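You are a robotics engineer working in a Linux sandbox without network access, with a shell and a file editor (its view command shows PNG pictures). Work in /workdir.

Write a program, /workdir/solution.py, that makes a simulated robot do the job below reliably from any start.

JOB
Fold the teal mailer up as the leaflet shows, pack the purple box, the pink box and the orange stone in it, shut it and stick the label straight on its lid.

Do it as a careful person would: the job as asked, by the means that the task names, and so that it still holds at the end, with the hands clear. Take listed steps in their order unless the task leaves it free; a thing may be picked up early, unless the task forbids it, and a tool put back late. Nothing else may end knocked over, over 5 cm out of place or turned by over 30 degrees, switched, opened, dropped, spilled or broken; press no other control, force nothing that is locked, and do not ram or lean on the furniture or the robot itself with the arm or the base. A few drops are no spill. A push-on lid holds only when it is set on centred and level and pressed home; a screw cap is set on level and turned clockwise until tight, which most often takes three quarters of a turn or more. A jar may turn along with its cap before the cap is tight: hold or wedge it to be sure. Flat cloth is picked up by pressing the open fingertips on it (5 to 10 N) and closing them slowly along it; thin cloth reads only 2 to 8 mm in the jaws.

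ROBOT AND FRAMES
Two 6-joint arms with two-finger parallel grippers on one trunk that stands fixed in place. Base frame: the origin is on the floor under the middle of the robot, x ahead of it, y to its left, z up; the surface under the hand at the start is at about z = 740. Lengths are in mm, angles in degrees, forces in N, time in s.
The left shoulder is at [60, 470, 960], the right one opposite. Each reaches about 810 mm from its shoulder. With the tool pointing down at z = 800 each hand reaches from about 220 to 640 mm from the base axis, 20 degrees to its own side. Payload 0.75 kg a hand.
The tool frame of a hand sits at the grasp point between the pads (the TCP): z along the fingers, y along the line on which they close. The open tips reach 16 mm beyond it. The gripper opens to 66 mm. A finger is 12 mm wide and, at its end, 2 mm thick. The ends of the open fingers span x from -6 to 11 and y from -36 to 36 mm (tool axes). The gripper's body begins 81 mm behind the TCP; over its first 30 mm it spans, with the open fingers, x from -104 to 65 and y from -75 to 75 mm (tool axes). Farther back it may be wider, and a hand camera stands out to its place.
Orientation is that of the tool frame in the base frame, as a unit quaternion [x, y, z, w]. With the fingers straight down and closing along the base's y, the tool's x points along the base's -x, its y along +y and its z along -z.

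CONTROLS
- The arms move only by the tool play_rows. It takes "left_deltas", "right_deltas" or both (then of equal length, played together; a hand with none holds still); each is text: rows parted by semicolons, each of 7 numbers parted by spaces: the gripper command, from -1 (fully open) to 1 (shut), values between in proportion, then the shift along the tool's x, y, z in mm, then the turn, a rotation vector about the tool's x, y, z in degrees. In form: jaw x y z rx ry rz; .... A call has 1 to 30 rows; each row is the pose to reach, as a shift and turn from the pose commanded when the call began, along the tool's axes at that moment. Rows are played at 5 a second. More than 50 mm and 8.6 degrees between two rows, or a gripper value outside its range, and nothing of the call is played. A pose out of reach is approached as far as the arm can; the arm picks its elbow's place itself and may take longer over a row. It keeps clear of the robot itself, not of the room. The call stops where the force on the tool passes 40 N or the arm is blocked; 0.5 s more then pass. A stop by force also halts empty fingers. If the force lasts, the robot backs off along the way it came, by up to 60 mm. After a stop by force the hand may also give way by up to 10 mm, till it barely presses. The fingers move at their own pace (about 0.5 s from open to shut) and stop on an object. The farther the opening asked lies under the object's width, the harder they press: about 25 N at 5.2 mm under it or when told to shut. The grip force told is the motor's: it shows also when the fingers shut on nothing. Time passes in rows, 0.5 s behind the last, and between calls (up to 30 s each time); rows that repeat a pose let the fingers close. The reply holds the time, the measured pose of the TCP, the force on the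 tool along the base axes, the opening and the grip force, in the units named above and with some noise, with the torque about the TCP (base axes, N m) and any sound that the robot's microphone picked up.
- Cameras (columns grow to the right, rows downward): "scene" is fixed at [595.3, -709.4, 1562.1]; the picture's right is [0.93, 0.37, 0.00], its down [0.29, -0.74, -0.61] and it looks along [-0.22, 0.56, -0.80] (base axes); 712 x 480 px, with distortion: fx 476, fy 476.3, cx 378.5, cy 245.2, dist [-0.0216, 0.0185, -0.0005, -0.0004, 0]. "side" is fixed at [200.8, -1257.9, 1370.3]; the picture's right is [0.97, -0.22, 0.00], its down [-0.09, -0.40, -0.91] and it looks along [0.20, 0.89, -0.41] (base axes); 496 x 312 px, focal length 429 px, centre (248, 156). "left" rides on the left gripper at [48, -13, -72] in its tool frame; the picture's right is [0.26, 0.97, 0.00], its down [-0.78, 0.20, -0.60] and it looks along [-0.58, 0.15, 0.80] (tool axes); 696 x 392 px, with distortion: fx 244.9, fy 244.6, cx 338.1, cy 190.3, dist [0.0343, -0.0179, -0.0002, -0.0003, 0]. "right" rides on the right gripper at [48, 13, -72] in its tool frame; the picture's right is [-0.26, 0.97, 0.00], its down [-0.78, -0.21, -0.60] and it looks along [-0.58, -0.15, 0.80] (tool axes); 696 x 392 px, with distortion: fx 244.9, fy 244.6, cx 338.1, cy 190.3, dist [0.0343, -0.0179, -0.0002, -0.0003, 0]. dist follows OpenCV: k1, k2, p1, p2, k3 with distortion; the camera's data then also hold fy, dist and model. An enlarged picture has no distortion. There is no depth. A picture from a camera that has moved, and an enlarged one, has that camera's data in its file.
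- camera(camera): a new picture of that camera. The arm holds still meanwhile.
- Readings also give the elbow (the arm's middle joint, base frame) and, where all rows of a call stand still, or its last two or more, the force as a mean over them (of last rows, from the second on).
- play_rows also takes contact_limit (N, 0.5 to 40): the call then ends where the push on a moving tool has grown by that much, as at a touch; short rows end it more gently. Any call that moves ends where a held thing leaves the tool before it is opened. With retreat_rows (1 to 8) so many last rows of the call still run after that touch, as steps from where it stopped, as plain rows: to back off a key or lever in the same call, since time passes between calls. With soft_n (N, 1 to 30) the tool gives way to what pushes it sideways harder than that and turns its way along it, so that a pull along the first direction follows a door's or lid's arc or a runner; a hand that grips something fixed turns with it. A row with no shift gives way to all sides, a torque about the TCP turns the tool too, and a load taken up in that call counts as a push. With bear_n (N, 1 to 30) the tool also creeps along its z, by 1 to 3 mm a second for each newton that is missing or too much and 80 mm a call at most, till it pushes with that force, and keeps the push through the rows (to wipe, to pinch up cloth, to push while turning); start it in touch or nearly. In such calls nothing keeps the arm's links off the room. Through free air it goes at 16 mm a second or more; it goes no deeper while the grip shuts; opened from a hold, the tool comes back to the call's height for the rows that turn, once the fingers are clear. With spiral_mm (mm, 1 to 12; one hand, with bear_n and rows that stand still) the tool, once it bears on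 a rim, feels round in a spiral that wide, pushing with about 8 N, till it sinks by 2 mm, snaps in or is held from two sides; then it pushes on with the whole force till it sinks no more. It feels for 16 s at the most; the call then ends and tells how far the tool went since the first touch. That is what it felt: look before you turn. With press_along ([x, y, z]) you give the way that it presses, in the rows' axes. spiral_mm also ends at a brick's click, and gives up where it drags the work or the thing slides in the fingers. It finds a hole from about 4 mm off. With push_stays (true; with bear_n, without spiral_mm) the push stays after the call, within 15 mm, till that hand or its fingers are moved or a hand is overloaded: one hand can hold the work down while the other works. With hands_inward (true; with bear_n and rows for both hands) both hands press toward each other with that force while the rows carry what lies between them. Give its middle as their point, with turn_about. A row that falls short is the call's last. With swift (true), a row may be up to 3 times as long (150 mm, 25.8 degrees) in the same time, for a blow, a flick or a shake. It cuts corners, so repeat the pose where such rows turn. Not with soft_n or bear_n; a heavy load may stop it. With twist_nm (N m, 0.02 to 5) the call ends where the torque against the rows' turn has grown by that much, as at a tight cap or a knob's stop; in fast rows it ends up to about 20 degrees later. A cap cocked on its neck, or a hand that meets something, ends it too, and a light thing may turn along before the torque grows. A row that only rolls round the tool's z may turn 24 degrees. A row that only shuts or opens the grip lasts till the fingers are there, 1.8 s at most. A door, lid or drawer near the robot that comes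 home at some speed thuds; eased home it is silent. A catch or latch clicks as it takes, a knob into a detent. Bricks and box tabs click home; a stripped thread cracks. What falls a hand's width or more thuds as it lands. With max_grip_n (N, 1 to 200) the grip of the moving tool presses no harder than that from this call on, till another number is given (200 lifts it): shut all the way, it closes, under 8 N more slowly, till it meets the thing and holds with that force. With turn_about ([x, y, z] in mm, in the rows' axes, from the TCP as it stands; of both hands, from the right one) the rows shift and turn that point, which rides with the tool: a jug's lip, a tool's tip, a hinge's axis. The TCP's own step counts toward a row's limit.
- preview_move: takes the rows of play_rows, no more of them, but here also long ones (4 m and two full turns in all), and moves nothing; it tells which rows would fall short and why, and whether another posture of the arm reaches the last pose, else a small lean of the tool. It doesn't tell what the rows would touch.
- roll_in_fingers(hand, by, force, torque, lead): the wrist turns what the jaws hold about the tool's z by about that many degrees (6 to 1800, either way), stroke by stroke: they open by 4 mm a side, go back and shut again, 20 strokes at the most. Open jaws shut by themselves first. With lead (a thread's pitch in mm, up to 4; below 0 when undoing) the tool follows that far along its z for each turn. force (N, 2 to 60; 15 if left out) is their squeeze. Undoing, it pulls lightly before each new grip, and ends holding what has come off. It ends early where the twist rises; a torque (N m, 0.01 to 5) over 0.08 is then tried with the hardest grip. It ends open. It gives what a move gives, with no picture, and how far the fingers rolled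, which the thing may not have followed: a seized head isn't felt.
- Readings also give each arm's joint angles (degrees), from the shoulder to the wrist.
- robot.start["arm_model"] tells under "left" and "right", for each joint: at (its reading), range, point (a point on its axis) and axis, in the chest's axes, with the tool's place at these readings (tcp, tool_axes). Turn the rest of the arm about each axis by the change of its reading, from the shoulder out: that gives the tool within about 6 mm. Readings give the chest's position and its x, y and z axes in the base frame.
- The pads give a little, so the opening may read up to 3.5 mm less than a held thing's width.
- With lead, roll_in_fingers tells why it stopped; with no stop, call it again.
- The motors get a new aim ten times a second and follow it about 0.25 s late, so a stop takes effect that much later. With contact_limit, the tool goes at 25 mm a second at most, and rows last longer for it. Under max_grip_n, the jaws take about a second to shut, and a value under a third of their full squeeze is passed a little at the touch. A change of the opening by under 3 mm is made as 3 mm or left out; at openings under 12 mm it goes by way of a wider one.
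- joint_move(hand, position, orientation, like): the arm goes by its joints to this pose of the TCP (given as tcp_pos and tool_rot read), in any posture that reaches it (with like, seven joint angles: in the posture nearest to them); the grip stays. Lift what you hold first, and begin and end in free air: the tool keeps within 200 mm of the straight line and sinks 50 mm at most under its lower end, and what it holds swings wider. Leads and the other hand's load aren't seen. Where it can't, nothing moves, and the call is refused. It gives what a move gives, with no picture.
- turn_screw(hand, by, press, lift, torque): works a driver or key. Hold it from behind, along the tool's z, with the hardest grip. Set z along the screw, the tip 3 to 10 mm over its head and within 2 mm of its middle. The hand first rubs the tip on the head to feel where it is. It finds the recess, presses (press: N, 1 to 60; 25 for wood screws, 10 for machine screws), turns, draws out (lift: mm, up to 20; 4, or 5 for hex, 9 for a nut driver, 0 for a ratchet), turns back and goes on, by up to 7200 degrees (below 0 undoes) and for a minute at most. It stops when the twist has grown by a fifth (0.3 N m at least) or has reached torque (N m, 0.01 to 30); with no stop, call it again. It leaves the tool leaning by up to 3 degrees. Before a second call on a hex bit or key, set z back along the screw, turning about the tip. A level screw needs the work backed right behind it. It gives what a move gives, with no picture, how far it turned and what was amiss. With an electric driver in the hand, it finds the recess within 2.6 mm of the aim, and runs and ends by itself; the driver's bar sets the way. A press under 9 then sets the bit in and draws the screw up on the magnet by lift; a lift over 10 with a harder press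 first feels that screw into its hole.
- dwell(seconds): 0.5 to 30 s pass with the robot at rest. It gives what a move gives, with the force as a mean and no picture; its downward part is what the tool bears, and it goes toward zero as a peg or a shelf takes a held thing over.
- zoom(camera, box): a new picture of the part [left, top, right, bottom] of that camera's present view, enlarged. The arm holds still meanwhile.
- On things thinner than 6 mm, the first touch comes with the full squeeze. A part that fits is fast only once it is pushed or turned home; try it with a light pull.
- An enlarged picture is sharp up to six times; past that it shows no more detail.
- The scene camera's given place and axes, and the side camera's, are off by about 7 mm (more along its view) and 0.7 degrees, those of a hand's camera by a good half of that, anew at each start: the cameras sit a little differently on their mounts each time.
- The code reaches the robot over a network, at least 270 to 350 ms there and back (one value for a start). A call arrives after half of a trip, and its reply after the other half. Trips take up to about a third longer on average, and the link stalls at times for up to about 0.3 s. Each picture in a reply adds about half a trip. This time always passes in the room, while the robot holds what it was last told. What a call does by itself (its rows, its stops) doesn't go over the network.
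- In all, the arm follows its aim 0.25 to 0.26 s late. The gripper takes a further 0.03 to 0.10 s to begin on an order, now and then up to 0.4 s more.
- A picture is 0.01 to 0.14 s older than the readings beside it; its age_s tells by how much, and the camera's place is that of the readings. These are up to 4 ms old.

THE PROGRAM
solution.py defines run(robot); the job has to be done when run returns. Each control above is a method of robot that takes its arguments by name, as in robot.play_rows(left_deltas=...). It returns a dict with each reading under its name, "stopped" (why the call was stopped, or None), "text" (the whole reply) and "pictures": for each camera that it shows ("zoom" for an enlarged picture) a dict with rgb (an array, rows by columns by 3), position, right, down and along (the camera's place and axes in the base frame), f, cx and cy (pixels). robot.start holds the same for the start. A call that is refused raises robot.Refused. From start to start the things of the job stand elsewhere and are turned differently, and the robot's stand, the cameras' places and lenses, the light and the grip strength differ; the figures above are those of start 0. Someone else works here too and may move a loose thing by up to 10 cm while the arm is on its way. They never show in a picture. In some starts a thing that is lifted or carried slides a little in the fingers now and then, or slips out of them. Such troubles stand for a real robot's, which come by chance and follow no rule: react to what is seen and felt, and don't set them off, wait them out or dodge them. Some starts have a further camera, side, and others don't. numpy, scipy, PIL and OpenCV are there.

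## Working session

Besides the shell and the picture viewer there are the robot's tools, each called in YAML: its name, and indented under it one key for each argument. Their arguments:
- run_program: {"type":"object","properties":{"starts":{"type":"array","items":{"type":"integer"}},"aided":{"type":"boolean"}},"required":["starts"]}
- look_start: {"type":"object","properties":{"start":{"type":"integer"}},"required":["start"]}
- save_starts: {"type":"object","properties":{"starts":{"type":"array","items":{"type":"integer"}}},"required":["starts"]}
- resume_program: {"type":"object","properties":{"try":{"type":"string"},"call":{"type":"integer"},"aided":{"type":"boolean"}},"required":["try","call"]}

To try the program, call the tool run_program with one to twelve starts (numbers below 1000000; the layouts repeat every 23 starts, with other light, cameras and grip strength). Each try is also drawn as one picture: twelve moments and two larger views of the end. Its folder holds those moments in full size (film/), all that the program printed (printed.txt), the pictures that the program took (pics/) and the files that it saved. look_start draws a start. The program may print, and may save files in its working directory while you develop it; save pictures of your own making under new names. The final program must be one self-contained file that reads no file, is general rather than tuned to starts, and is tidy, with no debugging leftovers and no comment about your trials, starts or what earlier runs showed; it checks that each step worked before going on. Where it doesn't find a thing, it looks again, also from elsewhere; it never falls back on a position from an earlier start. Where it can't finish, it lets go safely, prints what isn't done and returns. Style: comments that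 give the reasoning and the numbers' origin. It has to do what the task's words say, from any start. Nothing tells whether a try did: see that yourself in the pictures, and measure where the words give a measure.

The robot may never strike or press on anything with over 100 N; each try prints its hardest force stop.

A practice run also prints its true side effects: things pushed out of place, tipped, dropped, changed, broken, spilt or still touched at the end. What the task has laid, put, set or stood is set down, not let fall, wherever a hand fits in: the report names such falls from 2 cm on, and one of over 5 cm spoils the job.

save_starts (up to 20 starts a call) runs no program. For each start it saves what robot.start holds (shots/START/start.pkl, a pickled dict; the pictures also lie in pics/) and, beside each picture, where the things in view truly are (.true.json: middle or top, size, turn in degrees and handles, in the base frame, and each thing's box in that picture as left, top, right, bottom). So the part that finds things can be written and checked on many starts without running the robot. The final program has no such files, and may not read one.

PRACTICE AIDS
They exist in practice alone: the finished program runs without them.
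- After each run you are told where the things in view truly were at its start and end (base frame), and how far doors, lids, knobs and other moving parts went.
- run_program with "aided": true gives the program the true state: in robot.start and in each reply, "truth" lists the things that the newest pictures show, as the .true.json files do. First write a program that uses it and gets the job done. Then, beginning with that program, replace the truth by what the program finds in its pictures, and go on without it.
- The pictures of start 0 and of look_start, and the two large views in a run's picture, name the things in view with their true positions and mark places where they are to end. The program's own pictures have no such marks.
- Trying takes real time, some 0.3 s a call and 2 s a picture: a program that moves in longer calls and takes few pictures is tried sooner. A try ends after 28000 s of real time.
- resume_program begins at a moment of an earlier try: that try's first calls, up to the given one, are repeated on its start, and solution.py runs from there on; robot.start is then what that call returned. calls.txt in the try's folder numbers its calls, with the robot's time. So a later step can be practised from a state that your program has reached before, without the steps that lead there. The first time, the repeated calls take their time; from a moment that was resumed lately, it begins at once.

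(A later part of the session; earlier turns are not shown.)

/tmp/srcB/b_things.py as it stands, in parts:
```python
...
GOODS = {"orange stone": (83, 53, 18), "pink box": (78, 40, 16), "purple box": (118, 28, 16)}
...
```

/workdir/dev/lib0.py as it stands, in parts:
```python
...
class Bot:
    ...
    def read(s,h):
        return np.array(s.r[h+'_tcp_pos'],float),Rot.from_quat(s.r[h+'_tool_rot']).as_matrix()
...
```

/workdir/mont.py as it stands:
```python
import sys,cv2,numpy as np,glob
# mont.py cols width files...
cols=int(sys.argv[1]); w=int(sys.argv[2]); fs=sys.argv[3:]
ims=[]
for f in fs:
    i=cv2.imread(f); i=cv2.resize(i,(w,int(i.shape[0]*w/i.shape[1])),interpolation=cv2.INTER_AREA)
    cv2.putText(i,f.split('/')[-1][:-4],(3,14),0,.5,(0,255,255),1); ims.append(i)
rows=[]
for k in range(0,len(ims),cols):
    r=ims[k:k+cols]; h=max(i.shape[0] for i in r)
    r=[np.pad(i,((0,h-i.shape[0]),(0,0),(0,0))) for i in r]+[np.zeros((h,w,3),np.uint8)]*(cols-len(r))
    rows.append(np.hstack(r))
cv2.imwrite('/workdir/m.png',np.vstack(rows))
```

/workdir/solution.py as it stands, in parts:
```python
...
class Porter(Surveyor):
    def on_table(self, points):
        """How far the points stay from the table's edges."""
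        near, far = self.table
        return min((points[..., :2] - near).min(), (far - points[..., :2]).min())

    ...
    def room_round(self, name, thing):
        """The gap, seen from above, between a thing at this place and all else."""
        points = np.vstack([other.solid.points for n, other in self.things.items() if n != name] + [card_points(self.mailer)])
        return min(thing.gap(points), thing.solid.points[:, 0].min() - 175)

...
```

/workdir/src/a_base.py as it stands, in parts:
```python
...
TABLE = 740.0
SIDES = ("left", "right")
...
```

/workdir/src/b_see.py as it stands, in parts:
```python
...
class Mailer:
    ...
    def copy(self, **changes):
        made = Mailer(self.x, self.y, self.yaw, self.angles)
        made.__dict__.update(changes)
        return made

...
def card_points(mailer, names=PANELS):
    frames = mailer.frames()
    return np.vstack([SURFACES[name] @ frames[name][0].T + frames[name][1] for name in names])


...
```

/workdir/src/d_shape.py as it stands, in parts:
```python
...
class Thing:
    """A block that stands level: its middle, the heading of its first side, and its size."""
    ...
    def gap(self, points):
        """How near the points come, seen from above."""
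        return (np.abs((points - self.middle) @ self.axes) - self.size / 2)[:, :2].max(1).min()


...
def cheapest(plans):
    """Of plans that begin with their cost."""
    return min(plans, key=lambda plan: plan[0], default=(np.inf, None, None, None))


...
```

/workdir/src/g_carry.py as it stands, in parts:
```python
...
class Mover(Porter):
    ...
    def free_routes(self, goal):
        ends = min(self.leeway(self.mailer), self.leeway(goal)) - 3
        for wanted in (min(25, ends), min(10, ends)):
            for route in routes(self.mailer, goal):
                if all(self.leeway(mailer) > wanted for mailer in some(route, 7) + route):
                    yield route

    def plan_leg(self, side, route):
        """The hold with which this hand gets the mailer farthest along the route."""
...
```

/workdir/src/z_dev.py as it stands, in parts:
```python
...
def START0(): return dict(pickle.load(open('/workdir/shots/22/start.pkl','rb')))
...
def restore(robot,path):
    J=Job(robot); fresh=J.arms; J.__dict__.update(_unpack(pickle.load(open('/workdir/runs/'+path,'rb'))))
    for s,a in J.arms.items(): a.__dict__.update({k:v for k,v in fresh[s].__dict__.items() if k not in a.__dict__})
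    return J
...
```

View /workdir/m.png

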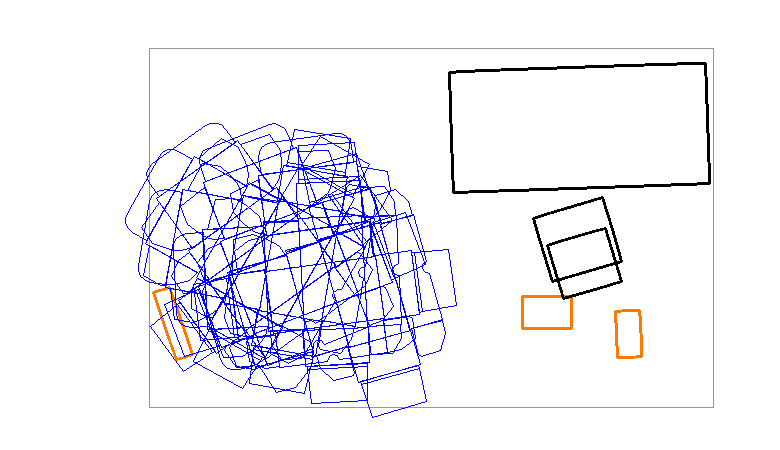

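```bash
cd /workdir && cat > /tmp/t.py <<'EOF'
exec(open('/workdir/common.py').read())
class Rb: start=START0(); Refused=Exception
J=self=restore(Rb(),'138_start74/ck_2.pkl')
goal=J.mailer.copy(x=380,y=30,yaw=-90); name='purple box'
thing,(near,far)=self.things[name],self.table
for k,route in enumerate(itertools.islice(self.free_routes(goal), 0, 200, 7)):
    t0=time.time()
    points=np.vstack([card_points(m) for m in route]); points=points[points[:,2]<TABLE+45]
    out=[]
    for x, y, yaw in itertools.product(np.arange(near[0] + 35, 760, 25), np.arange(0, far[1] - 29, 25), (0, 90)):
        berth = Thing((x, y, thing.middle[2]), yaw, thing.size)
        if self.on_table(berth.solid.points) > 5 and berth.gap(points) > 15 and self.room_round(name, berth) > 15:
            out.append((round(np.linalg.norm(berth.middle - self.arms['left'].points[1])),round(berth.gap(points)),int(x),int(y),yaw))
    legs,rest=[],route; ok=False
    while len(legs) < 4:
        legs.append(cheapest(self.plan_leg(side, rest) for side in SIDES)[1:]); steps = len(legs[-1][1] or ()) - 2
        if steps == len(rest) - 1: ok=True; break
        if steps < 3: break
        rest = rest[steps - 1:]
    print(k,len(route),ok,len(legs),[round(J.things[n].gap(points)) for n in GOODS],sorted(out)[:3],round(time.time()-t0,1))
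    if k>13: break
EOF
python3 /tmp/t.py | head -50; for r in runs/*_start{5,28,51}; do [ -f $r/log.txt ] && grep -H -E "carry|shift purple" $r/log.txt | head -3; done | tail -8
```

```text
0 24 False 2 [80, 234, 38] [(354, 23, 287, 300, 0), (370, 18, 312, 300, 0), (571, 17, 562, 300, 0)] 0.9
1 28 False 2 [84, 237, 12] [(638, 19, 637, 300, 0), (660, 30, 662, 300, 0), (667, 16, 662, 275, 0)] 1.0
2 31 False 2 [84, 237, -14] [(683, 25, 687, 300, 0), (690, 29, 687, 275, 90), (697, 23, 687, 250, 90)] 1.0
3 33 False 2 [84, 237, -6] [(706, 25, 712, 300, 0), (713, 26, 712, 275, 90), (720, 20, 712, 250, 90)] 1.2
4 34 True 3 [84, 237, -14] [(713, 19, 712, 275, 90), (720, 19, 712, 250, 90), (728, 19, 712, 225, 90)] 1.2
5 35 False 2 [84, 237, 22] [(354, 23, 287, 300, 0)] 1.2
6 37 False 2 [84, 237, -14] [(735, 15, 737, 275, 90), (851, 20, 737, 0, 90)] 1.3
7 38 False 2 [84, 237, -14] [] 1.3
8 40 False 2 [84, 237, -11] [] 1.4
9 41 True 3 [84, 237, -14] [(713, 19, 712, 275, 90), (720, 19, 712, 250, 90), (728, 19, 712, 225, 90)] 1.5
10 42 True 3 [84, 237, -14] [(735, 27, 737, 275, 90), (742, 21, 737, 250, 90), (750, 20, 737, 225, 90)] 1.5
11 44 True 3 [84, 237, -14] [(690, 19, 687, 275, 90), (697, 19, 687, 250, 90), (705, 19, 687, 225, 90)] 1.7
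12 45 True 3 [84, 237, -14] [(750, 17, 737, 225, 90), (759, 20, 737, 200, 90), (768, 20, 737, 175, 90)] 1.6
13 47 True 3 [84, 237, -14] [(735, 27, 737, 275, 90), (742, 21, 737, 250, 90), (750, 21, 737, 225, 90)] 1.7
14 49 False 2 [84, 237, -14] [(851, 20, 737, 0, 90)] 1.7
runs/124_start51/log.txt:    81 carry (405,-5,16) -> (380,30,-90)
runs/124_start51/log.txt:    95 shift purple box [343. 311.] -> [650. 313.]
runs/124_start51/log.txt:  TROUBLE 119 the hands get no hold of the mailer ['crease', 'staged', 'carry']
```

```bash
cd /workdir && sed -n 1,100p src/i_lid.py; grep -n "self.clear(" src/*.py; cat dry.py | head -60
```

```text
# ---------------------------------------------------------------- packing and shutting

# The three do not fit side by side with room for fingers, so the long box goes in first and the other two across it.
# All stay clear of the walls, where the lid's wings and flap come down.
# name: X and Y in the mailer, the height of what it lies on, the turn of its long side.
BERTHS = {"purple box": (3, 4, CARD, 0), "pink box": (37, 5, CARD + 16, 90), "orange stone": (-28, 5, CARD + 16, 90)}
CLOSED = {"lid": 91, "flap": 89}


def berth_of(mailer, name):
    x, y, z, turn = BERTHS[name]
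    return Thing(mailer.at(x, y, z + GOODS[name][2] / 2), mailer.yaw + turn, GOODS[name])


def lid_ways(mailer, tag):
    """Ways to take the upright lid from above, just under the flap's crease."""
    Q = mailer.frames()["lid"][0]
    for x, slant, roll in itertools.product((20, 45), (0, 15, 30), (0, 180)):
        R = turned(Q[:, 2] * slant * -TAGS[tag]) @ tool_axes(-Q[:, 1], Q[:, 2]) @ about_z(roll)
        station = (mailer.on("lid", TAGS[tag] * x, 200), R, jaw_for(40))
        yield slant / 8 + x / 10, [backed(station, 85), station]


def wing_ways(mailer, tag):
    """Ways to push a wing round with the shut fingers, from behind the upright lid."""
    s, name = TAGS[tag], "wing " + tag
    for lean, slant, roll in itertools.product((25, 40), (15, 30, 45), range(0, 360, 45)):
        arc = [touching(mailer.folded({name: a}), name, (s * 120, 176), leaning(-mailer.axes[:, 1], np.interp(a, [0, 100], [5, lean]), -s * slant, roll))
               for a in np.linspace(mailer.angles[name] - 20, peak_of(name), 16)]
        yield 0, [raised(arc[0], 50)] + arc


def steady_ways(mailer, tag):
    """Ways to press the box on the table by the outer edge of a side wall."""
    s = TAGS[tag]
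    for lean, roll in itertools.product((20, 30, 40), (0, 180)):
        station = (mailer.at(s * 91, -10, 62.5), leaning(s * mailer.axes[:, 0], lean, 0, roll), SHUT)
        yield abs(lean - 30) / 5, [raised(station, 50), station]


def flap_ways(mailer, tag):
    """Ways to pinch the flap and bend it forward. The lid is left where it stands."""
    Q = mailer.frames()["flap"][0]
    for x, slant, roll, peak in itertools.product((10, 30), (0, 15, 30), (0, 180), (100, 90, 80)):
        R = turned(Q[:, 2] * slant * -TAGS[tag]) @ tool_axes(-Q[:, 1], Q[:, 2]) @ about_z(roll)
        grip = (mailer.on("flap", TAGS[tag] * x, 228), R, jaw_for(40))
        arc = [carried(grip, "flap", mailer, mailer.folded({"flap": a})) for a in np.linspace(mailer.angles["flap"], peak, 9)[1:]]
        yield slant / 8 + (100 - peak), [backed(grip, 60), grip] + arc


def shut_ways(mailer, tag):
    """The near finger bends the flap down and in, so that it passes inside the front wall; the far one takes the lid home."""
    s, rear = TAGS[tag], mailer.axes[:, 1]
    for x, slant, roll in itertools.product((10, 30), (0, 15, 30), (0, 180)):
        def tips(lid, flap):
            shape = mailer.folded({"lid": lid, "flap": flap})
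            return shape.on("flap", s * x, np.interp(lid, [15, 50, 64, 73], [252, 244, 243, 233]), -CARD / 2), shape.on("lid", s * x, 181, -CARD / 2)

        def station(near, far):
            across = unit(far - near)
            R = turned(across * s * slant) @ tool_axes(cross(across, mailer.axes[:, 0]), across) @ about_z(roll)
            return (near + far) / 2 - R[:, 2] * 5 * sind(slant), R, jaw_for(np.linalg.norm(far - near))

        span = 66 * unit(rear + 0.3 * UP)
        stations = [station(tips(*a)[0], tips(*a)[0] + span) for a in ((0, mailer.angles["flap"] - 12), (4, 60), (14, 75), (28, 88), (40, 98))]
        stations += [station(*tips(*a)) for a in ((48, 108), (50, 118), (58, 118), (66, 114), (73, 104))]
        stations += [station(tips(lid, 90)[1] - opening * (rear * cosd(lean) + UP * sind(lean)), tips(lid, 90)[1])
                     for lid, opening, lean in ((81, 44, 12), (90, 50, 8))]
        yield slant / 8, [raised(stations[0], 35)] + stations


class Closer(Folder):
    def plan_packing(self, mailer):
        """The cost of packing the goods, each with the hand on whose side it lies. It is higher if one has to be moved first."""
        total, packed = 0, []
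        for name in BERTHS:
            berth, side = berth_of(mailer, name), side_of(self.things[name])
            ways = list(carry_ways(self.things[name], berth, mailer))
            around = self.around(side, GOODS, [as_met(mailer, name)], [])
            around.things += packed
            cost = self.best(side, ways, around, 10)[0]
            if np.isinf(cost):
                cost = 60 + self.best(side, [(cost, stations[2:]) for cost, stations in ways], around, 10)[0]
            total, packed = total + cost, packed + [berth.solid]
        return total

    def pack(self, name):
        """Lay one of the goods in its berth, and see that it is there."""
        berth = berth_of(self.mailer, name)
        self.spot(name)
        if self.plan_shift(name, berth)[2] is None:
            self.put_aside(name, card_points(self.mailer), berth)
        self.shift(name, berth)
        self.locate()
        self.spot(name)
        corners = np.abs(self.mailer.local(self.things[name].solid.points) - (0, 2, 0))
        if corners[:, 0].max() > 76 or corners[:, 1].max() > 54:
            raise Trouble(f"the {name} does not lie where it should")
src/g_carry.py:128:            self.clear(np.vstack([card_points(mailer) for mailer in route]))
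src/h_fold.py:346:        self.clear(all_points(work))
src/h_fold.py:384:        self.clear(all_points(stations))
"""planning-only run of the whole job on an ideal robot: python3 dry.py layouts..."""
import runpy,pickle,sys,os,numpy as np,shutil,subprocess
D=f'/tmp/dry{os.getpid()}'; os.makedirs(D); os.chdir(D)
src=''.join(open(f).read() for f in sorted(__import__('glob').glob('/workdir/src/[a-z]_*.py')))
DRY=True; exec(compile(src,'sol','exec'))
T=pickle.load(open('/workdir/truths.pkl','rb')); ROOMS=pickle.load(open('/workdir/rooms2.pkl','rb'))
LOG=sys.stdout
START=pickle.load(open('/workdir/shots/22/start.pkl','rb'))
class Fake: Refused=RuntimeError; start=START
def call(self,name,**k):
    self.n=getattr(self,'n',0)+1; self.clicks=2; self.reply=dict(START,stopped=None,text=''); return self.reply
Rig.call=call
_send=Rig.send
def send(self,a,rows,options):
    _send(self,a,rows,options); a.q=a.q_aim.copy(); a.way=np.zeros(6); a.tcp,a.tcp_axes=a.chain(a.q)[:2]
    names=[f.name for f in traceback.extract_stack()]
    a.opening=max(33*(1-a.jaw),20 if 'shift' in names else 9 if 'roll' in names else 2.4)
Rig.send=send
Surveyor.look=lambda self,c: None
Surveyor.locate=lambda self,*c,sides=SIDES: [self.peer(s,self.mailer.at(0,30,30),340,45) for s in sides]
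Porter.recognise=lambda *a: 0
find_label=lambda *a: (JOB.things['label'],1)
find_stuck_label=lambda v,m: (Thing(m.at(STUCK_AT,0,LID+1),m.yaw,(100,92,1)),1)
def survey(J):
    t=T[L]; m=t['teal mailer']; J.mailer=Mailer(*m['centre'][:2],m['yaw']); mid,near,far=ROOMS[L]; J.table=(vec(*near),vec(800,far))
    J.things={n:Thing(t[n]['centre'],t[n]['yaw']+90*('stone' in n),s) for n,s in GOODS.items()}
    l=J.things['label']=Thing((*t['label']['centre'][:2],FEED-3),t['label']['yaw'],(*LABEL,8)); J.things['feeder']=feeder_of(l)
    foot=vec(mid[0]-88,mid[1],TABLE); lf=Thing((*mid,872),-90,(426,200,265))
    lf.solid=Solid([[foot+lf.axes@vec(*c,z) for c in oblong(213,y,188)] for y,z in ((-12,0),(122,268))]); J.things['leaflet']=lf
    J.overlook(480)
Surveyor.survey=survey
for L in map(int,sys.argv[1:]):
    print('LAYOUT',L); dev(Fake(),most=1,until=int(os.environ.get('UNTIL',99)))
shutil.rmtree(D)
```

```bash
cd /workdir && grep -n "^GOODS" -A2 src/*.py; grep -n "STEP 12" -A14 runs/138_start71/log.txt | cut -c1-220; grep -l -E "slipped out|thud" runs/*/log.txt | tr '\n' ' '; ls runs | wc -l; grep -h -E "thud" runs/*/log.txt | wc -l; ls runs/138_start71/s; grep -n "def find_goods" -B22 -A32 src/b_things.py
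```

```text
src/b_things.py:5:GOODS = {"orange stone": (83, 53, 18), "pink box": (78, 40, 16), "purple box": (118, 28, 16)}
src/b_things.py-6-HUES = {"orange stone": (0.36, -0.36), "pink box": (0.46, 0.20), "purple box": (0.21, 0.42)}     # log of red and blue over green
src/b_things.py-7-LABEL = vec(100, 92)
63:STEP 12 @364 packing the purple box t=0 cpu=111
64-    368 rec purple box 2 (array([-0.8, 10.1,  0. ]), np.float64(1.0))
65-    368 shift purple box [678. 390.] -> [383.  -3.]
66-    370 rec purple box 6 (array([4.7, 9.5, 0. ]), np.float64(1.0))
67-  ! 377 stopped in row 30 (left hand): the held thing left the tool; the commanded pose is now the measured one thud 
68-  ! 378 stopped (left hand): the held thing left the tool; the commanded pose is now the measured one None 
69-  TROUBLE 379 the left arm stopped short: stopped in row 30 (left hand): the held thing left the tool; the commanded pose is now the measured one ['pack', 'shift', 'travel', 'play', 'send']
70-    386 loc (379,-0,-90) d0 e(5.8,5.6,1.0) 691:0.87 
71-    389 rec purple box 105 (array([ 3.6,  5.4, -3. ]), np.float64(1.0))
72-    391 rec purple box 1 (array([ 4.9,  5.5, -3. ]), np.float64(1.0))
73-    391 shove purple box
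74-  TROUBLE 391 the hands have no room at the purple box ['pack', 'put_aside', 'shove']
75-    398 loc (379,-0,-90) d0 e(5.5,5.8,1.0) 681:0.87 
76-    401 rec purple box 1 (array([ 4.5,  4.9, -3. ]), np.float64(1.0))
77-    403 rec purple box 1 (array([ 4.1,  6.2, -3. ]), np.float64(1.0))
runs/088_start1/log.txt runs/127_start64/log.txt runs/138_start71/log.txt 203
3
0064_trouble.png
0380_trouble.png
0392_trouble.png
0404_trouble.png
0416_trouble.png
0428_trouble.png
0440_trouble.png
0452_trouble.png
64-
65-def find_blank(views):
66-    """Search every place and turn for the flat blank. Returns it and how well it matched."""
67-    def evidence(points):
68-        return vote([view.seen(np.where(view.teal > 0.13, 1.0, -1.0 * (view.red > 75)), points + UP * (TABLE + CARD)) for view in views])
69-
70-    outlines = [outline for *_, outline in PANELS.values()]
71-    pattern = [(-1, o + 14 * np.sign(o - o.mean(0))) for o in outlines] + [(1, o) for o in outlines]
72-    score, place, yaw = match(evidence, [pattern], WHOLE_TABLE, range(0, 360, 4), 5)
73-    return Mailer(*place, yaw), score
74-
75-
76-def coloured(view, name):
77-    """From -1 to 1: whether each pixel has this thing's colour. Its white print is filled in."""
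78-    hue = unit(HUES[name])
79-    along, across = view.hue @ hue, np.abs(view.hue @ (hue[1], -hue[0]))
80-    has = np.where(across < 0.36 * along + 0.02, np.clip(along / 0.12 - 2, -1, 1), -1).astype(np.float32)
81-    stroke = 2 * int(900 / (view.p[2] - TABLE)) + 1      # pixels that span 7 mm
82-    hidden = view.blind & (view.fingers | (view.bright < 60))
83-    return cv2.morphologyEx(has, cv2.MORPH_CLOSE, np.ones((stroke, stroke))) * ~hidden
84-
85-
86:def find_goods(views, name, area=WHOLE_TABLE, base=TABLE):
87-    """Where one of the goods lies, and how well it matched."""
88-    length, width, height = GOODS[name]
89-    shape, heights = (oval, (0.3, 0.7)) if "stone" in name else (oblong, (0, 1))
90-    images = [coloured(view, name) for view in views]
91-
92-    def evidence(points):
93-        # A point is under the thing where both the thing's foot and its top there have its colour.
94-        return vote([np.minimum(*(view.seen(image, points + UP * (base + height * h)) for h in heights)) for view, image in zip(views, images)])
95-
96-    pattern = [(-1, shape(length / 2 + 6, width / 2 + 6)), (1, shape(length / 2, width / 2)), (0.3, shape(length / 2 - 6, width / 2 - 6))]
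97-    score, place, yaw = match_finely(evidence, [pattern], area, 180)
98-    return Thing((*place, base + height / 2), yaw, GOODS[name]), score
99-
100-
101-def find_label(view, area):
102-    """Where the white label lies on its dark feeder, and how well it matched."""
103-    light = np.where(view.fingers, 0, np.clip(np.log((view.bright + 1) / 170) / 0.35, -1.5, 1.5))
104-
105-    def evidence(points):
106-        return np.nan_to_num(view.seen(light, points + UP * FEED))
107-
108-    # The feeder shows 10 mm wide on both sides of the label and 50 mm behind it. Each side has to stand out against it.
109-    sides = [[(-1, oblong(3.5, -8, 46) + (s * 55, 0)), (1, oblong(3.5, -8, 46) + (s * 45, 0))] for s in (1, -1)]
110-    back = [(-1, oblong(46, 50, 80)), (1, oblong(46, 12, 42))]
111-    whole = [(-1, oblong(58, -10, 54)), (1, oblong(*LABEL / 2)), (0.1, oblong(43, 39))]
112-    score, place, yaw = match_finely(evidence, [whole, back] + sides, area, 360)
113-    # Other edges between light and dark reach 0.4 where the label reaches 0.6 to 0.9.
114-    return Thing((*place, FEED - 3), yaw, (*LABEL, 8)), score - 0.25
115-
116-
117-def find_leaflet(views):
118-    """The leaflet on its stand, and how well it matched: two rows of five teal drawings on a page that leans back."""
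```

```bash
cd /workdir && grep -B3 -A5 -E "thud" runs/088_start1/log.txt runs/127_start64/log.txt | cut -c1-230; sed -n 368,382p runs/138_start71/calls.txt | tr '\n' ';'; grep -n "def travel" -A45 src/d_shape.py; python3 mont.py 2 600 runs/138_start71/s/0380_trouble.png runs/138_start71/s/0392_trouble.png
```

```text
runs/088_start1/log.txt-  TROUBLE 62 the edge of the front has not come up ['make_handle', 'crease', 'rake']
runs/088_start1/log.txt-    72 loc (355,34,-58) d0 e(3.1,3.4,1.0) 577:0.99 
runs/088_start1/log.txt-    72 plan lift the front 17l
runs/088_start1/log.txt:  ! 90 None thud 
runs/088_start1/log.txt-    94 loc (357,172,-47) d137 e(-0.2,2.8,0.9) 50:0.07 8:0.01 65:0.11 0:0.00 188:0.24 462:0.88 fr1/10
runs/088_start1/log.txt-  TROUBLE 94 the edge of the front has not come up ['make_handle', 'crease', 'rake']
runs/088_start1/log.txt-    109 loc (356,171,-47) d1 e(-1.3,2.0,0.8) 223:0.29 228:0.30 385:0.54 391:0.56 494:0.68 fr1/10 beL7/-0 beR5/1
runs/088_start1/log.txt-    109 plan lift the front 18l
runs/088_start1/log.txt-    131 loc (352,168,-46) d5 e(0.2,1.6,-0.0) 235:0.31 235:0.31 316:0.54 316:0.54 498:0.67 fr6/16 beL4/-0
--
runs/127_start64/log.txt-    321 rec orange stone 4 (array([ 5. , -3.1,  0. ]), np.float64(0.0))
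runs/127_start64/log.txt-    321 shift orange stone [ 324. -574.] -> [381.  25.]
runs/127_start64/log.txt-    323 rec orange stone 2 (array([ 6.3, -1.8,  0. ]), np.float64(-0.5))
runs/127_start64/log.txt:  ! 331 stopped in row 1 (right hand): the held thing left the tool; the commanded pose is now the measured one thud 
runs/127_start64/log.txt-  TROUBLE 333 the right arm stopped short: stopped in row 1 (right hand): the held thing left the tool; the commanded pose is now the measured one ['pack', 'shift', 'travel', 'play', 'send']
runs/127_start64/log.txt-    341 loc (375,-0,-93) d3 e(4.5,1.7,-0.1) 643:0.79 
runs/127_start64/log.txt-    344 rec orange stone 88 (array([4.1, 0.8, 0. ]), np.float64(-0.5))
runs/127_start64/log.txt-    346 rec orange stone 1 (array([4.2, 1.4, 0. ]), np.float64(-0.5))
runs/127_start64/log.txt-    346 shift orange stone [ 421. -151.] -> [ 419. -332.]
368 1061.1 s camera;369 1066.9 s play_rows;370 1067.2 s camera;371 1069.4 s play_rows;372 1070.6 s play_rows;373 1071.7 s play_rows;374 1073.1 s play_rows;375 1076.9 s play_rows;376 1078.8 s play_rows;377 1087.0 s play_rows;378 1088.0 s joint_move;379 1089.0 s joint_move;380 1089.4 s zoom;381 1092.6 s play_rows;382 1096.6 s play_rows;214:    def travel(self, side, goal, settle=False):
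215-        """Go from one free place to another by the joints, over whatever stands between."""
216-        arm, around, start = self.arms[side], self.around(side), self.station(side)
217-        enough = min(25, around.clearance(start) - 2, around.clearance(goal) - 2)
218-        paths = []
219-        for height in (0, 40, 80, 130, 190, 250):
220-            ends = []
221-            for tip, R, jaw in (start, goal):
222-                above = [(tip + UP * height + unit((arm.points[1] - tip) * (1, 1, 0)) * back, R, jaw) for back in range(0, height + 1, 20)]
223-                ends.append(above[np.argmax(np.minimum(arm.postures(above)[1], 3))])
224-            q = arm.postures([start] + ends + [goal])[0]
225-            rows = []
226-            for a, b, jaw in zip(q, q[1:], (start[2], goal[2], goal[2])):
227-                count = int(np.ceil(np.abs((b - a) / (3, 3, 4, 7, 6, 7)).max() + 1e-6))
228-                rows += [(a + (b - a) * f, jaw) for f in np.arange(1, count + 1) / count]
229-            poses = [arm.true_pose(q, way=np.zeros(6)) + (jaw,) for q, jaw in rows[::2]]
230-            paths.append((min(around.clearance((tcp + R @ TIP, R, jaw)) for tcp, R, jaw in poses), rows))
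231-            if paths[-1][0] >= enough:
232-                break
233-        rows = max(paths, key=lambda path: path[0])[1]
234-        rows[-1] = (arm.posture(*goal[:2], rows[-1][0])[0], goal[2])
235-        self.play(side, rows, settle)
236-
237-    def rest(self, side):
238-        """The hand's station beside the work, high and out of the way."""
239-        return vec(300, 400 * self.arms[side].sign, 1000), tool_axes(-UP, vec(0, 1, 0)), OPEN
240-
241-    def park(self, side):
242-        if np.linalg.norm(self.station(side)[0] - self.rest(side)[0]) > 5:
243-            self.travel(side, self.rest(side))
244-
245-    def approach(self, side, stations):
246-        """Bring a hand to the first of its stations, after sending the other aside if that one is near any."""
247-        other = self.station(other_side(side))
248-        if min(np.linalg.norm(other[0] - s[0]) for s in stations) < 330:
249-            self.park(other_side(side))
250-        self.travel(side, stations[0])
```

View /workdir/m.png

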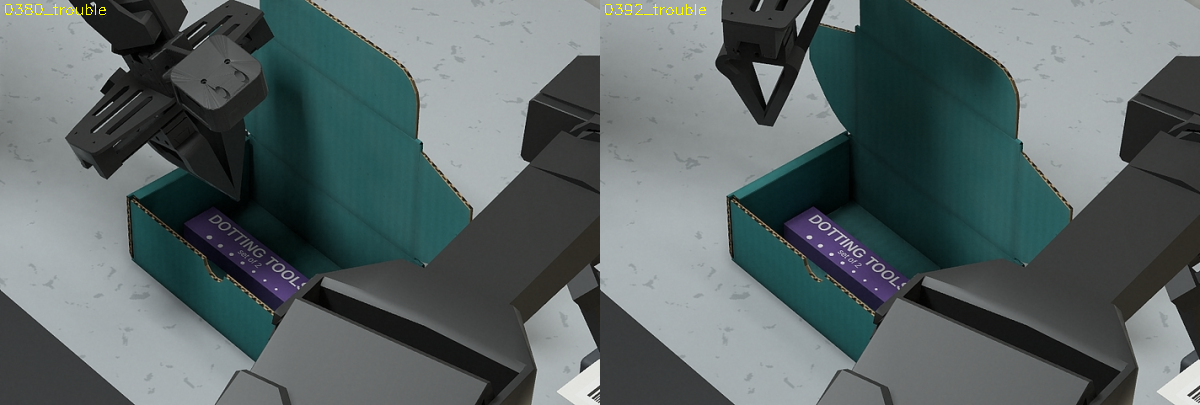

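```bash
cd /workdir && sed -n 100,159p src/i_lid.py; sed -n 95,131p src/b_see.py; grep -n "def leaning" -A8 src/*.py | cut -d- -f3-;  grep -n "def low_corner" -A5 src/*.py | cut -d- -f3-; grep -n "class Thing" -A22 src/b_things.py | cut -d- -f2-; sed -n 150,213p src/d_shape.py
```

```text
            raise Trouble(f"the {name} does not lie where it should")

    def plan_wing(self, mailer, side):
        name = "wing " + TAG_OF[side]
        return self.pair(side, wing_ways(mailer, TAG_OF[side]), [name], lid_ways(mailer, TAG_OF[other_side(side)]), ["lid", "flap"], swung(mailer, name))

    def fold_wing(self, side):
        """One hand holds the lid while the other folds a wing."""
        name, holder = "wing " + TAG_OF[side], other_side(side)
        _, work, hold = self.staged(lambda mailer: self.plan_wing(mailer, side), f"fold the {name}")
        self.approach(side, work)
        self.take_hold(holder, *hold)
        self.bear_down(holder, 4)
        self.push_round(side, name, work, self.mailer.angles[name] - 20)
        self.mailer = self.mailer.folded({name: rest_of(name)})
        self.let_go(holder, 85)
        self.locate(name)
        if self.mailer.angles[name] < 84:
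            raise Trouble(f"the {name} has not stayed in")

    def plan_lid(self, mailer, ways):
        """One hand works on the lid while the other presses the box down."""
        return cheapest(self.pair(side, ways(mailer, TAG_OF[side]), branch("lid"), steady_ways(mailer, tag), side_panels(tag) + ["wing " + tag], [mailer])
                        for side, tag in zip(SIDES, "RL"))

    def steadied(self, ways, purpose):
        side, work, hold = self.staged(lambda mailer: self.plan_lid(mailer, ways), purpose)
        self.approach(side, work)
        self.press(other_side(side), hold)
        return side, work

    def fold_flap(self):
        side, (above, grip, *arc) = self.steadied(flap_ways, "fold the flap")
        self.take_hold(side, above, grip)
        self.go(side, arc, turn=5, free=False)
        self.go(side, arc[-2:3:-1], turn=5, free=False)
        self.let_go(side)
        self.mailer = self.mailer.folded({"flap": rest_after(self.mailer.angles["flap"] + np.linalg.norm(turn_of(arc[-1][1] @ grip[1].T)))})
        self.lift_off(other_side(side))
        self.locate("flap")
        if self.mailer.angles["flap"] < 30:
            raise Trouble("the flap has not stayed bent")

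    def shut(self):
        side, (_, *path) = self.steadied(shut_ways, "shut the lid")
        self.go(side, path[:1], step=15)
        for part in (path[1:7], path[7:9], path[9:10], path[10:11], path[11:]):
            self.go(side, part, step=5, turn=3, glide=True, free=False)
        self.go(side, [self.arms[side].pushing(path[-1], -8 * UP)], step=4, free=False)
        self.go(side, [path[-1], raised(path[-1], 70)], step=10, free=False)
        self.mailer = self.mailer.folded(CLOSED)
        self.lift_off(other_side(side))
        self.see_shut()

    def see_shut(self):
        """Unless its flap is in, the lid springs half way open."""
        self.locate("lid")
        if self.mailer.angles["lid"] < 75:
            raise Trouble("the lid has not stayed shut")
        self.mailer = self.mailer.folded(CLOSED)
                ("wing", "lid", 82.0, [(83, 113), (100, 118.5), (110, 126.5), (120, 139), (132, 157), (132, 189), (83, 205)]),
                ("outer", "floor", HALF_X, [(HALF_X, -54), (152.5, -54), (152.5, 54), (HALF_X, 54)]),
                ("top", "outer " + tag, 151.3, [(152.5, -50), (158.2, -49.7), (158.2, 49.7), (152.5, 50)]),
                ("inner", "top " + tag, 158.2, [(158.2, -49.7), (215.2, -46.7), (215.2, 46.7), (158.2, 49.7)])):
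            made[f"{name} {tag}"] = (parent, (s * crease, 0), (s, 0), [(s * x, y) for x, y in outline])
    return {name: (parent, vec(*at, 0), vec(*way, 0), np.array(outline, float))
            for name, (parent, at, way, outline) in made.items()}


PANELS = panels()


def rim_samples():
    """For each panel, points every 4 mm round it, their outward normals, and whether the edge is cut there or creased."""
    found = {}
    for name, (_, _, _, outline) in PANELS.items():
        turn = np.sign(cv2.contourArea(outline.astype(np.float32), True))
        points, normals = [], []
        for a, b in zip(outline, np.roll(outline, -1, 0)):
            length = np.linalg.norm(b - a)
            if length >= 7:
                along = (b - a) / length
                for t in np.linspace(2.5, length - 2.5, max(1, int(length / 4))):
                    points.append(np.r_[a + along * t, 0])
                    normals.append(vec(along[1], -along[0], 0) * turn)
        creases = [(at, way) for other, (parent, at, way, _) in PANELS.items() if parent and name in (parent, other)]
        found[name] = np.array(points), np.array(normals), np.all([np.abs((points - at) @ way) > 2 for at, way in creases], axis=0)
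    return found


RIMS = rim_samples()


def branch(name):
    """A panel with all that hang on it."""
    return [name] + [n for child, (parent, *_) in PANELS.items() if parent == name for n in branch(child)]

src/d_shape.py:122:def leaning(out, lean, slant=0.0, roll=0.0):
    """Tool axes: the fingers down and closing along out, the wrist leaning towards out, then slanted round it."""
    return turned(out * slant) @ tool_axes(-UP * cosd(lean) - out * sind(lean), out) @ about_z(roll)


def low_corner(R, width=2.2):
    """How far a fingertip's lowest corner lies under its middle."""
    return 5 * abs(R[2, 0]) + width * abs(R[2, 1])

src/d_shape.py:127:def low_corner(R, width=2.2):
    """How far a fingertip's lowest corner lies under its middle."""
    return 5 * abs(R[2, 0]) + width * abs(R[2, 1])


def backed(station, distance, jaw=None):

    def station(self, side):
        return self.arms[side].aim() + (self.arms[side].jaw,)

    def around(self, side, touched=(), mailers=None, others=None):
        others = [self.station(other_side(side))] if others is None else others
        things = [thing.solid for name, thing in self.things.items() if name not in touched]
        return Surroundings(things, mailers or ([self.mailer] if self.mailer else []), touched, others, self.load)

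    def rank(self, side, ways, around, count=1, wanted=20):
        """The cheapest ways, once tight reach and a clearance of less than wanted (mm) are charged for."""
        arm, reached, found = self.arms[side], [], []
        for cost, stations in ways:
            q, room = arm.postures(stations)
            # Between stations that are near each other the hand goes straight, so no joint may swing round.
            near = np.linalg.norm(np.diff([s[0] for s in stations], axis=0), axis=1) < 90
            if room.min() > 0 and np.abs(np.diff(q, axis=0))[near].max(initial=0) < 100:
                cost += 50 * sum(np.abs(q - stop).max(1).min() < 8 for stop in arm.stops)
                reached.append((cost + max(0, 30 - room.min()) ** 2 / 30 + np.abs(q[:, 5]).max() / 60, len(reached), stations, q))
        for cost, _, stations, q in sorted(reached):
            if len(found) >= count and cost >= found[count - 1][0]:
                break
            gap = wanted
            for station, angles in zip(some(stations), some(list(q))):
                if gap > 3:
                    # The robot shuns its plate by its own readings, which are a little off.
                    tcp, R = arm.chain(angles)[:2]
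                    gap = min(gap, around.clearance(station), plate_room(tcp + R @ TIP, R) - 3)
            if gap > 3:
                found = sorted(found + [(cost + (wanted - gap) ** 2 / 6, stations)], key=lambda f: f[0])
        return found[:count]

    def best(self, side, ways, around, wanted=20):
        return (self.rank(side, ways, around, 1, wanted) or [(np.inf, None)])[0]

    def choose(self, side, ways, around, purpose):
        stations = self.best(side, ways, around)[1]
        if stations is None:
            raise Trouble(f"the {side} hand has no room to {purpose}")
        return stations

    def either(self, ways, touched, mailer=None, wanted=20):
        """The cost, the hand and the stations of the cheapest way that either hand has alone."""
        ways = list(ways)
        plans = {side: self.best(side, ways, self.around(side, touched, [mailer or self.mailer], []), wanted) for side in SIDES}
        return cheapest((cost, side, stations) for side, (cost, stations) in plans.items())

    def pair(self, side, ways, touched, helps, held, mailers):
        """The cost, the hand and its stations, and the other hand's, which stays at the end of its way to help.

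        Loose goods are left out of account, as they can be put aside."""
        works = self.rank(side, ways, self.around(side, [*touched, *GOODS], mailers[:1], []), 20)
        holds = self.rank(other_side(side), helps, self.around(other_side(side), [*held, *GOODS], mailers, []), 300) if works else []
        found = (np.inf, side, None, None)
        for (cost, work), (more, hold) in itertools.product(works, holds):
            gap = 20
            for a, b in itertools.product(some(work)[::-1], hold[::-1]) if cost + more < found[0] else ():
                gap = min(gap, hands_apart(a, b))
                if gap <= 3:
                    break
            else:
                found = cheapest([found, (cost + more + (20 - gap) ** 2 / 6, side, work, hold)])
        return found
```

```bash
cd /workdir && grep -n "del self.things\|things.pop" src/*.py good_136.py; grep -n "def pack" -A22 good_136.py; for f in runs/13[5-8]*/log.txt; do awk '/^STEP 15/{p=1} /^STEP 16/{p=0} p&&/carry|shift/{print FILENAME, $0}' $f; done; grep -n "class Thing" -A22 src/*.py | cut -d- -f3-; grep -n "def panels" -A14 src/b_see.py | cut -d- -f2-
```

```text
src/f_goods.py:88:        del self.things[name]
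src/j_label.py:112:        del self.things["label"]
good_136.py:1447:        del self.things[name]
good_136.py:2493:        del self.things["label"]
2312:    def pack(self, name):
2313-        """Lay one of the goods in its berth, and see that it is there."""
2314-        berth = berth_of(self.mailer, name)
2315-        self.spot(name)
2316-        if self.plan_shift(name, berth)[2] is None:
2317-            self.put_aside(name, card_points(self.mailer), berth)
2318-        self.shift(name, berth)
2319-        self.locate()
2320-        self.spot(name)
2321-        corners = np.abs(self.mailer.local(self.things[name].solid.points) - (0, 2, 0))
2322-        if corners[:, 0].max() > 76 or corners[:, 1].max() > 54:
2323-            raise Trouble(f"the {name} does not lie where it should")
2324-
2325-    def plan_wing(self, mailer, side):
2326-        name = "wing " + TAG_OF[side]
2327-        return self.pair(side, wing_ways(mailer, TAG_OF[side]), [name], lid_ways(mailer, TAG_OF[other_side(side)]), ["lid", "flap"], swung(mailer, name))
2328-
2329-    def fold_wing(self, side):
2330-        """One hand holds the lid while the other folds a wing."""
2331-        name, holder = "wing " + TAG_OF[side], other_side(side)
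2332-        _, work, hold = self.staged(lambda mailer: self.plan_wing(mailer, side), f"fold the {name}")
2333-        self.approach(side, work)
2334-        self.take_hold(holder, *hold)
src/d_shape.py:22:class Thing:
    """A block that stands level: its middle, the heading of its first side, and its size."""

    def __init__(self, middle, yaw, size):
        self.middle, self.yaw, self.size = np.array(middle, float), yaw, np.array(size, float)
        self.axes = about_z(yaw)
        self.solid = block(self.middle, self.axes, self.size)

    def gap(self, points):
        """How near the points come, seen from above."""
        return (np.abs((points - self.middle) @ self.axes) - self.size / 2)[:, :2].max(1).min()


def hand_part(*sections):
    """From rectangular sections: depth behind the fingertips, x from, x to, y from, y to."""
    return Solid([[(x0, y0, -d), (x1, y0, -d), (x1, y1, -d), (x0, y1, -d)] for d, x0, x1, y0, y1 in sections])


# Measured on pictures of the gripper; the origin is the point between the fingertips' ends.
FINGER = hand_part((0, -4.8, 4.9, 0, 2.2), (30, -16, 14, 0, 14), (65, -28, 28, 0, 25), (90, -28, 28, 0, 25))
PALM = (hand_part((88, -32, 28, -75, 75), (125, -32, 28, -75, 75)),       # rail
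        hand_part((125, -37, 33, -35, 35), (245, -37, 33, -35, 35)),      # motor and wrist
        hand_part((86, 28, 64, -26, 26), (122, 28, 64, -26, 26)),         # the camera in use
81:def panels():
    """name: (parent, a point on its crease, the way from the crease into the panel, outline)."""
    made = {
        "floor": (None, (0, 0), (0, 1), mirrored([(HALF_X, -HALF_Y), (HALF_X, HALF_Y)])),
        "front": ("floor", (0, -HALF_Y), (0, -1), mirrored([(0, -100), (7, -103), (10, -110), (91, -110), (91, -HALF_Y)])),
        "back": ("floor", (0, HALF_Y), (0, 1), mirrored([(91, HALF_Y), (91, 111.5)])),
        "lid": ("back", (0, 110.7), (0, 1), mirrored([(83, 111.5), (83, 213)])),
        "flap": ("lid", (0, 211.7), (0, 1), mirrored([(78, 213), (78, 240), (76, 250), (71, 257.5), (63, 262.5), (54, 264)])),
    }
    ear = [(91, 55), (135, 55), (139.5, 59), (139.5, 93), (114, 108), (91, 108.5)]
    for tag, s in TAGS.items():
        for name, parent, crease, outline in (
                ("front ear", "front", 90.0, [(x, -y) for x, y in ear]),
                ("back ear", "back", 90.0, ear),
                ("wing", "lid", 82.0, [(83, 113), (100, 118.5), (110, 126.5), (120, 139), (132, 157), (132, 189), (83, 205)]),
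```

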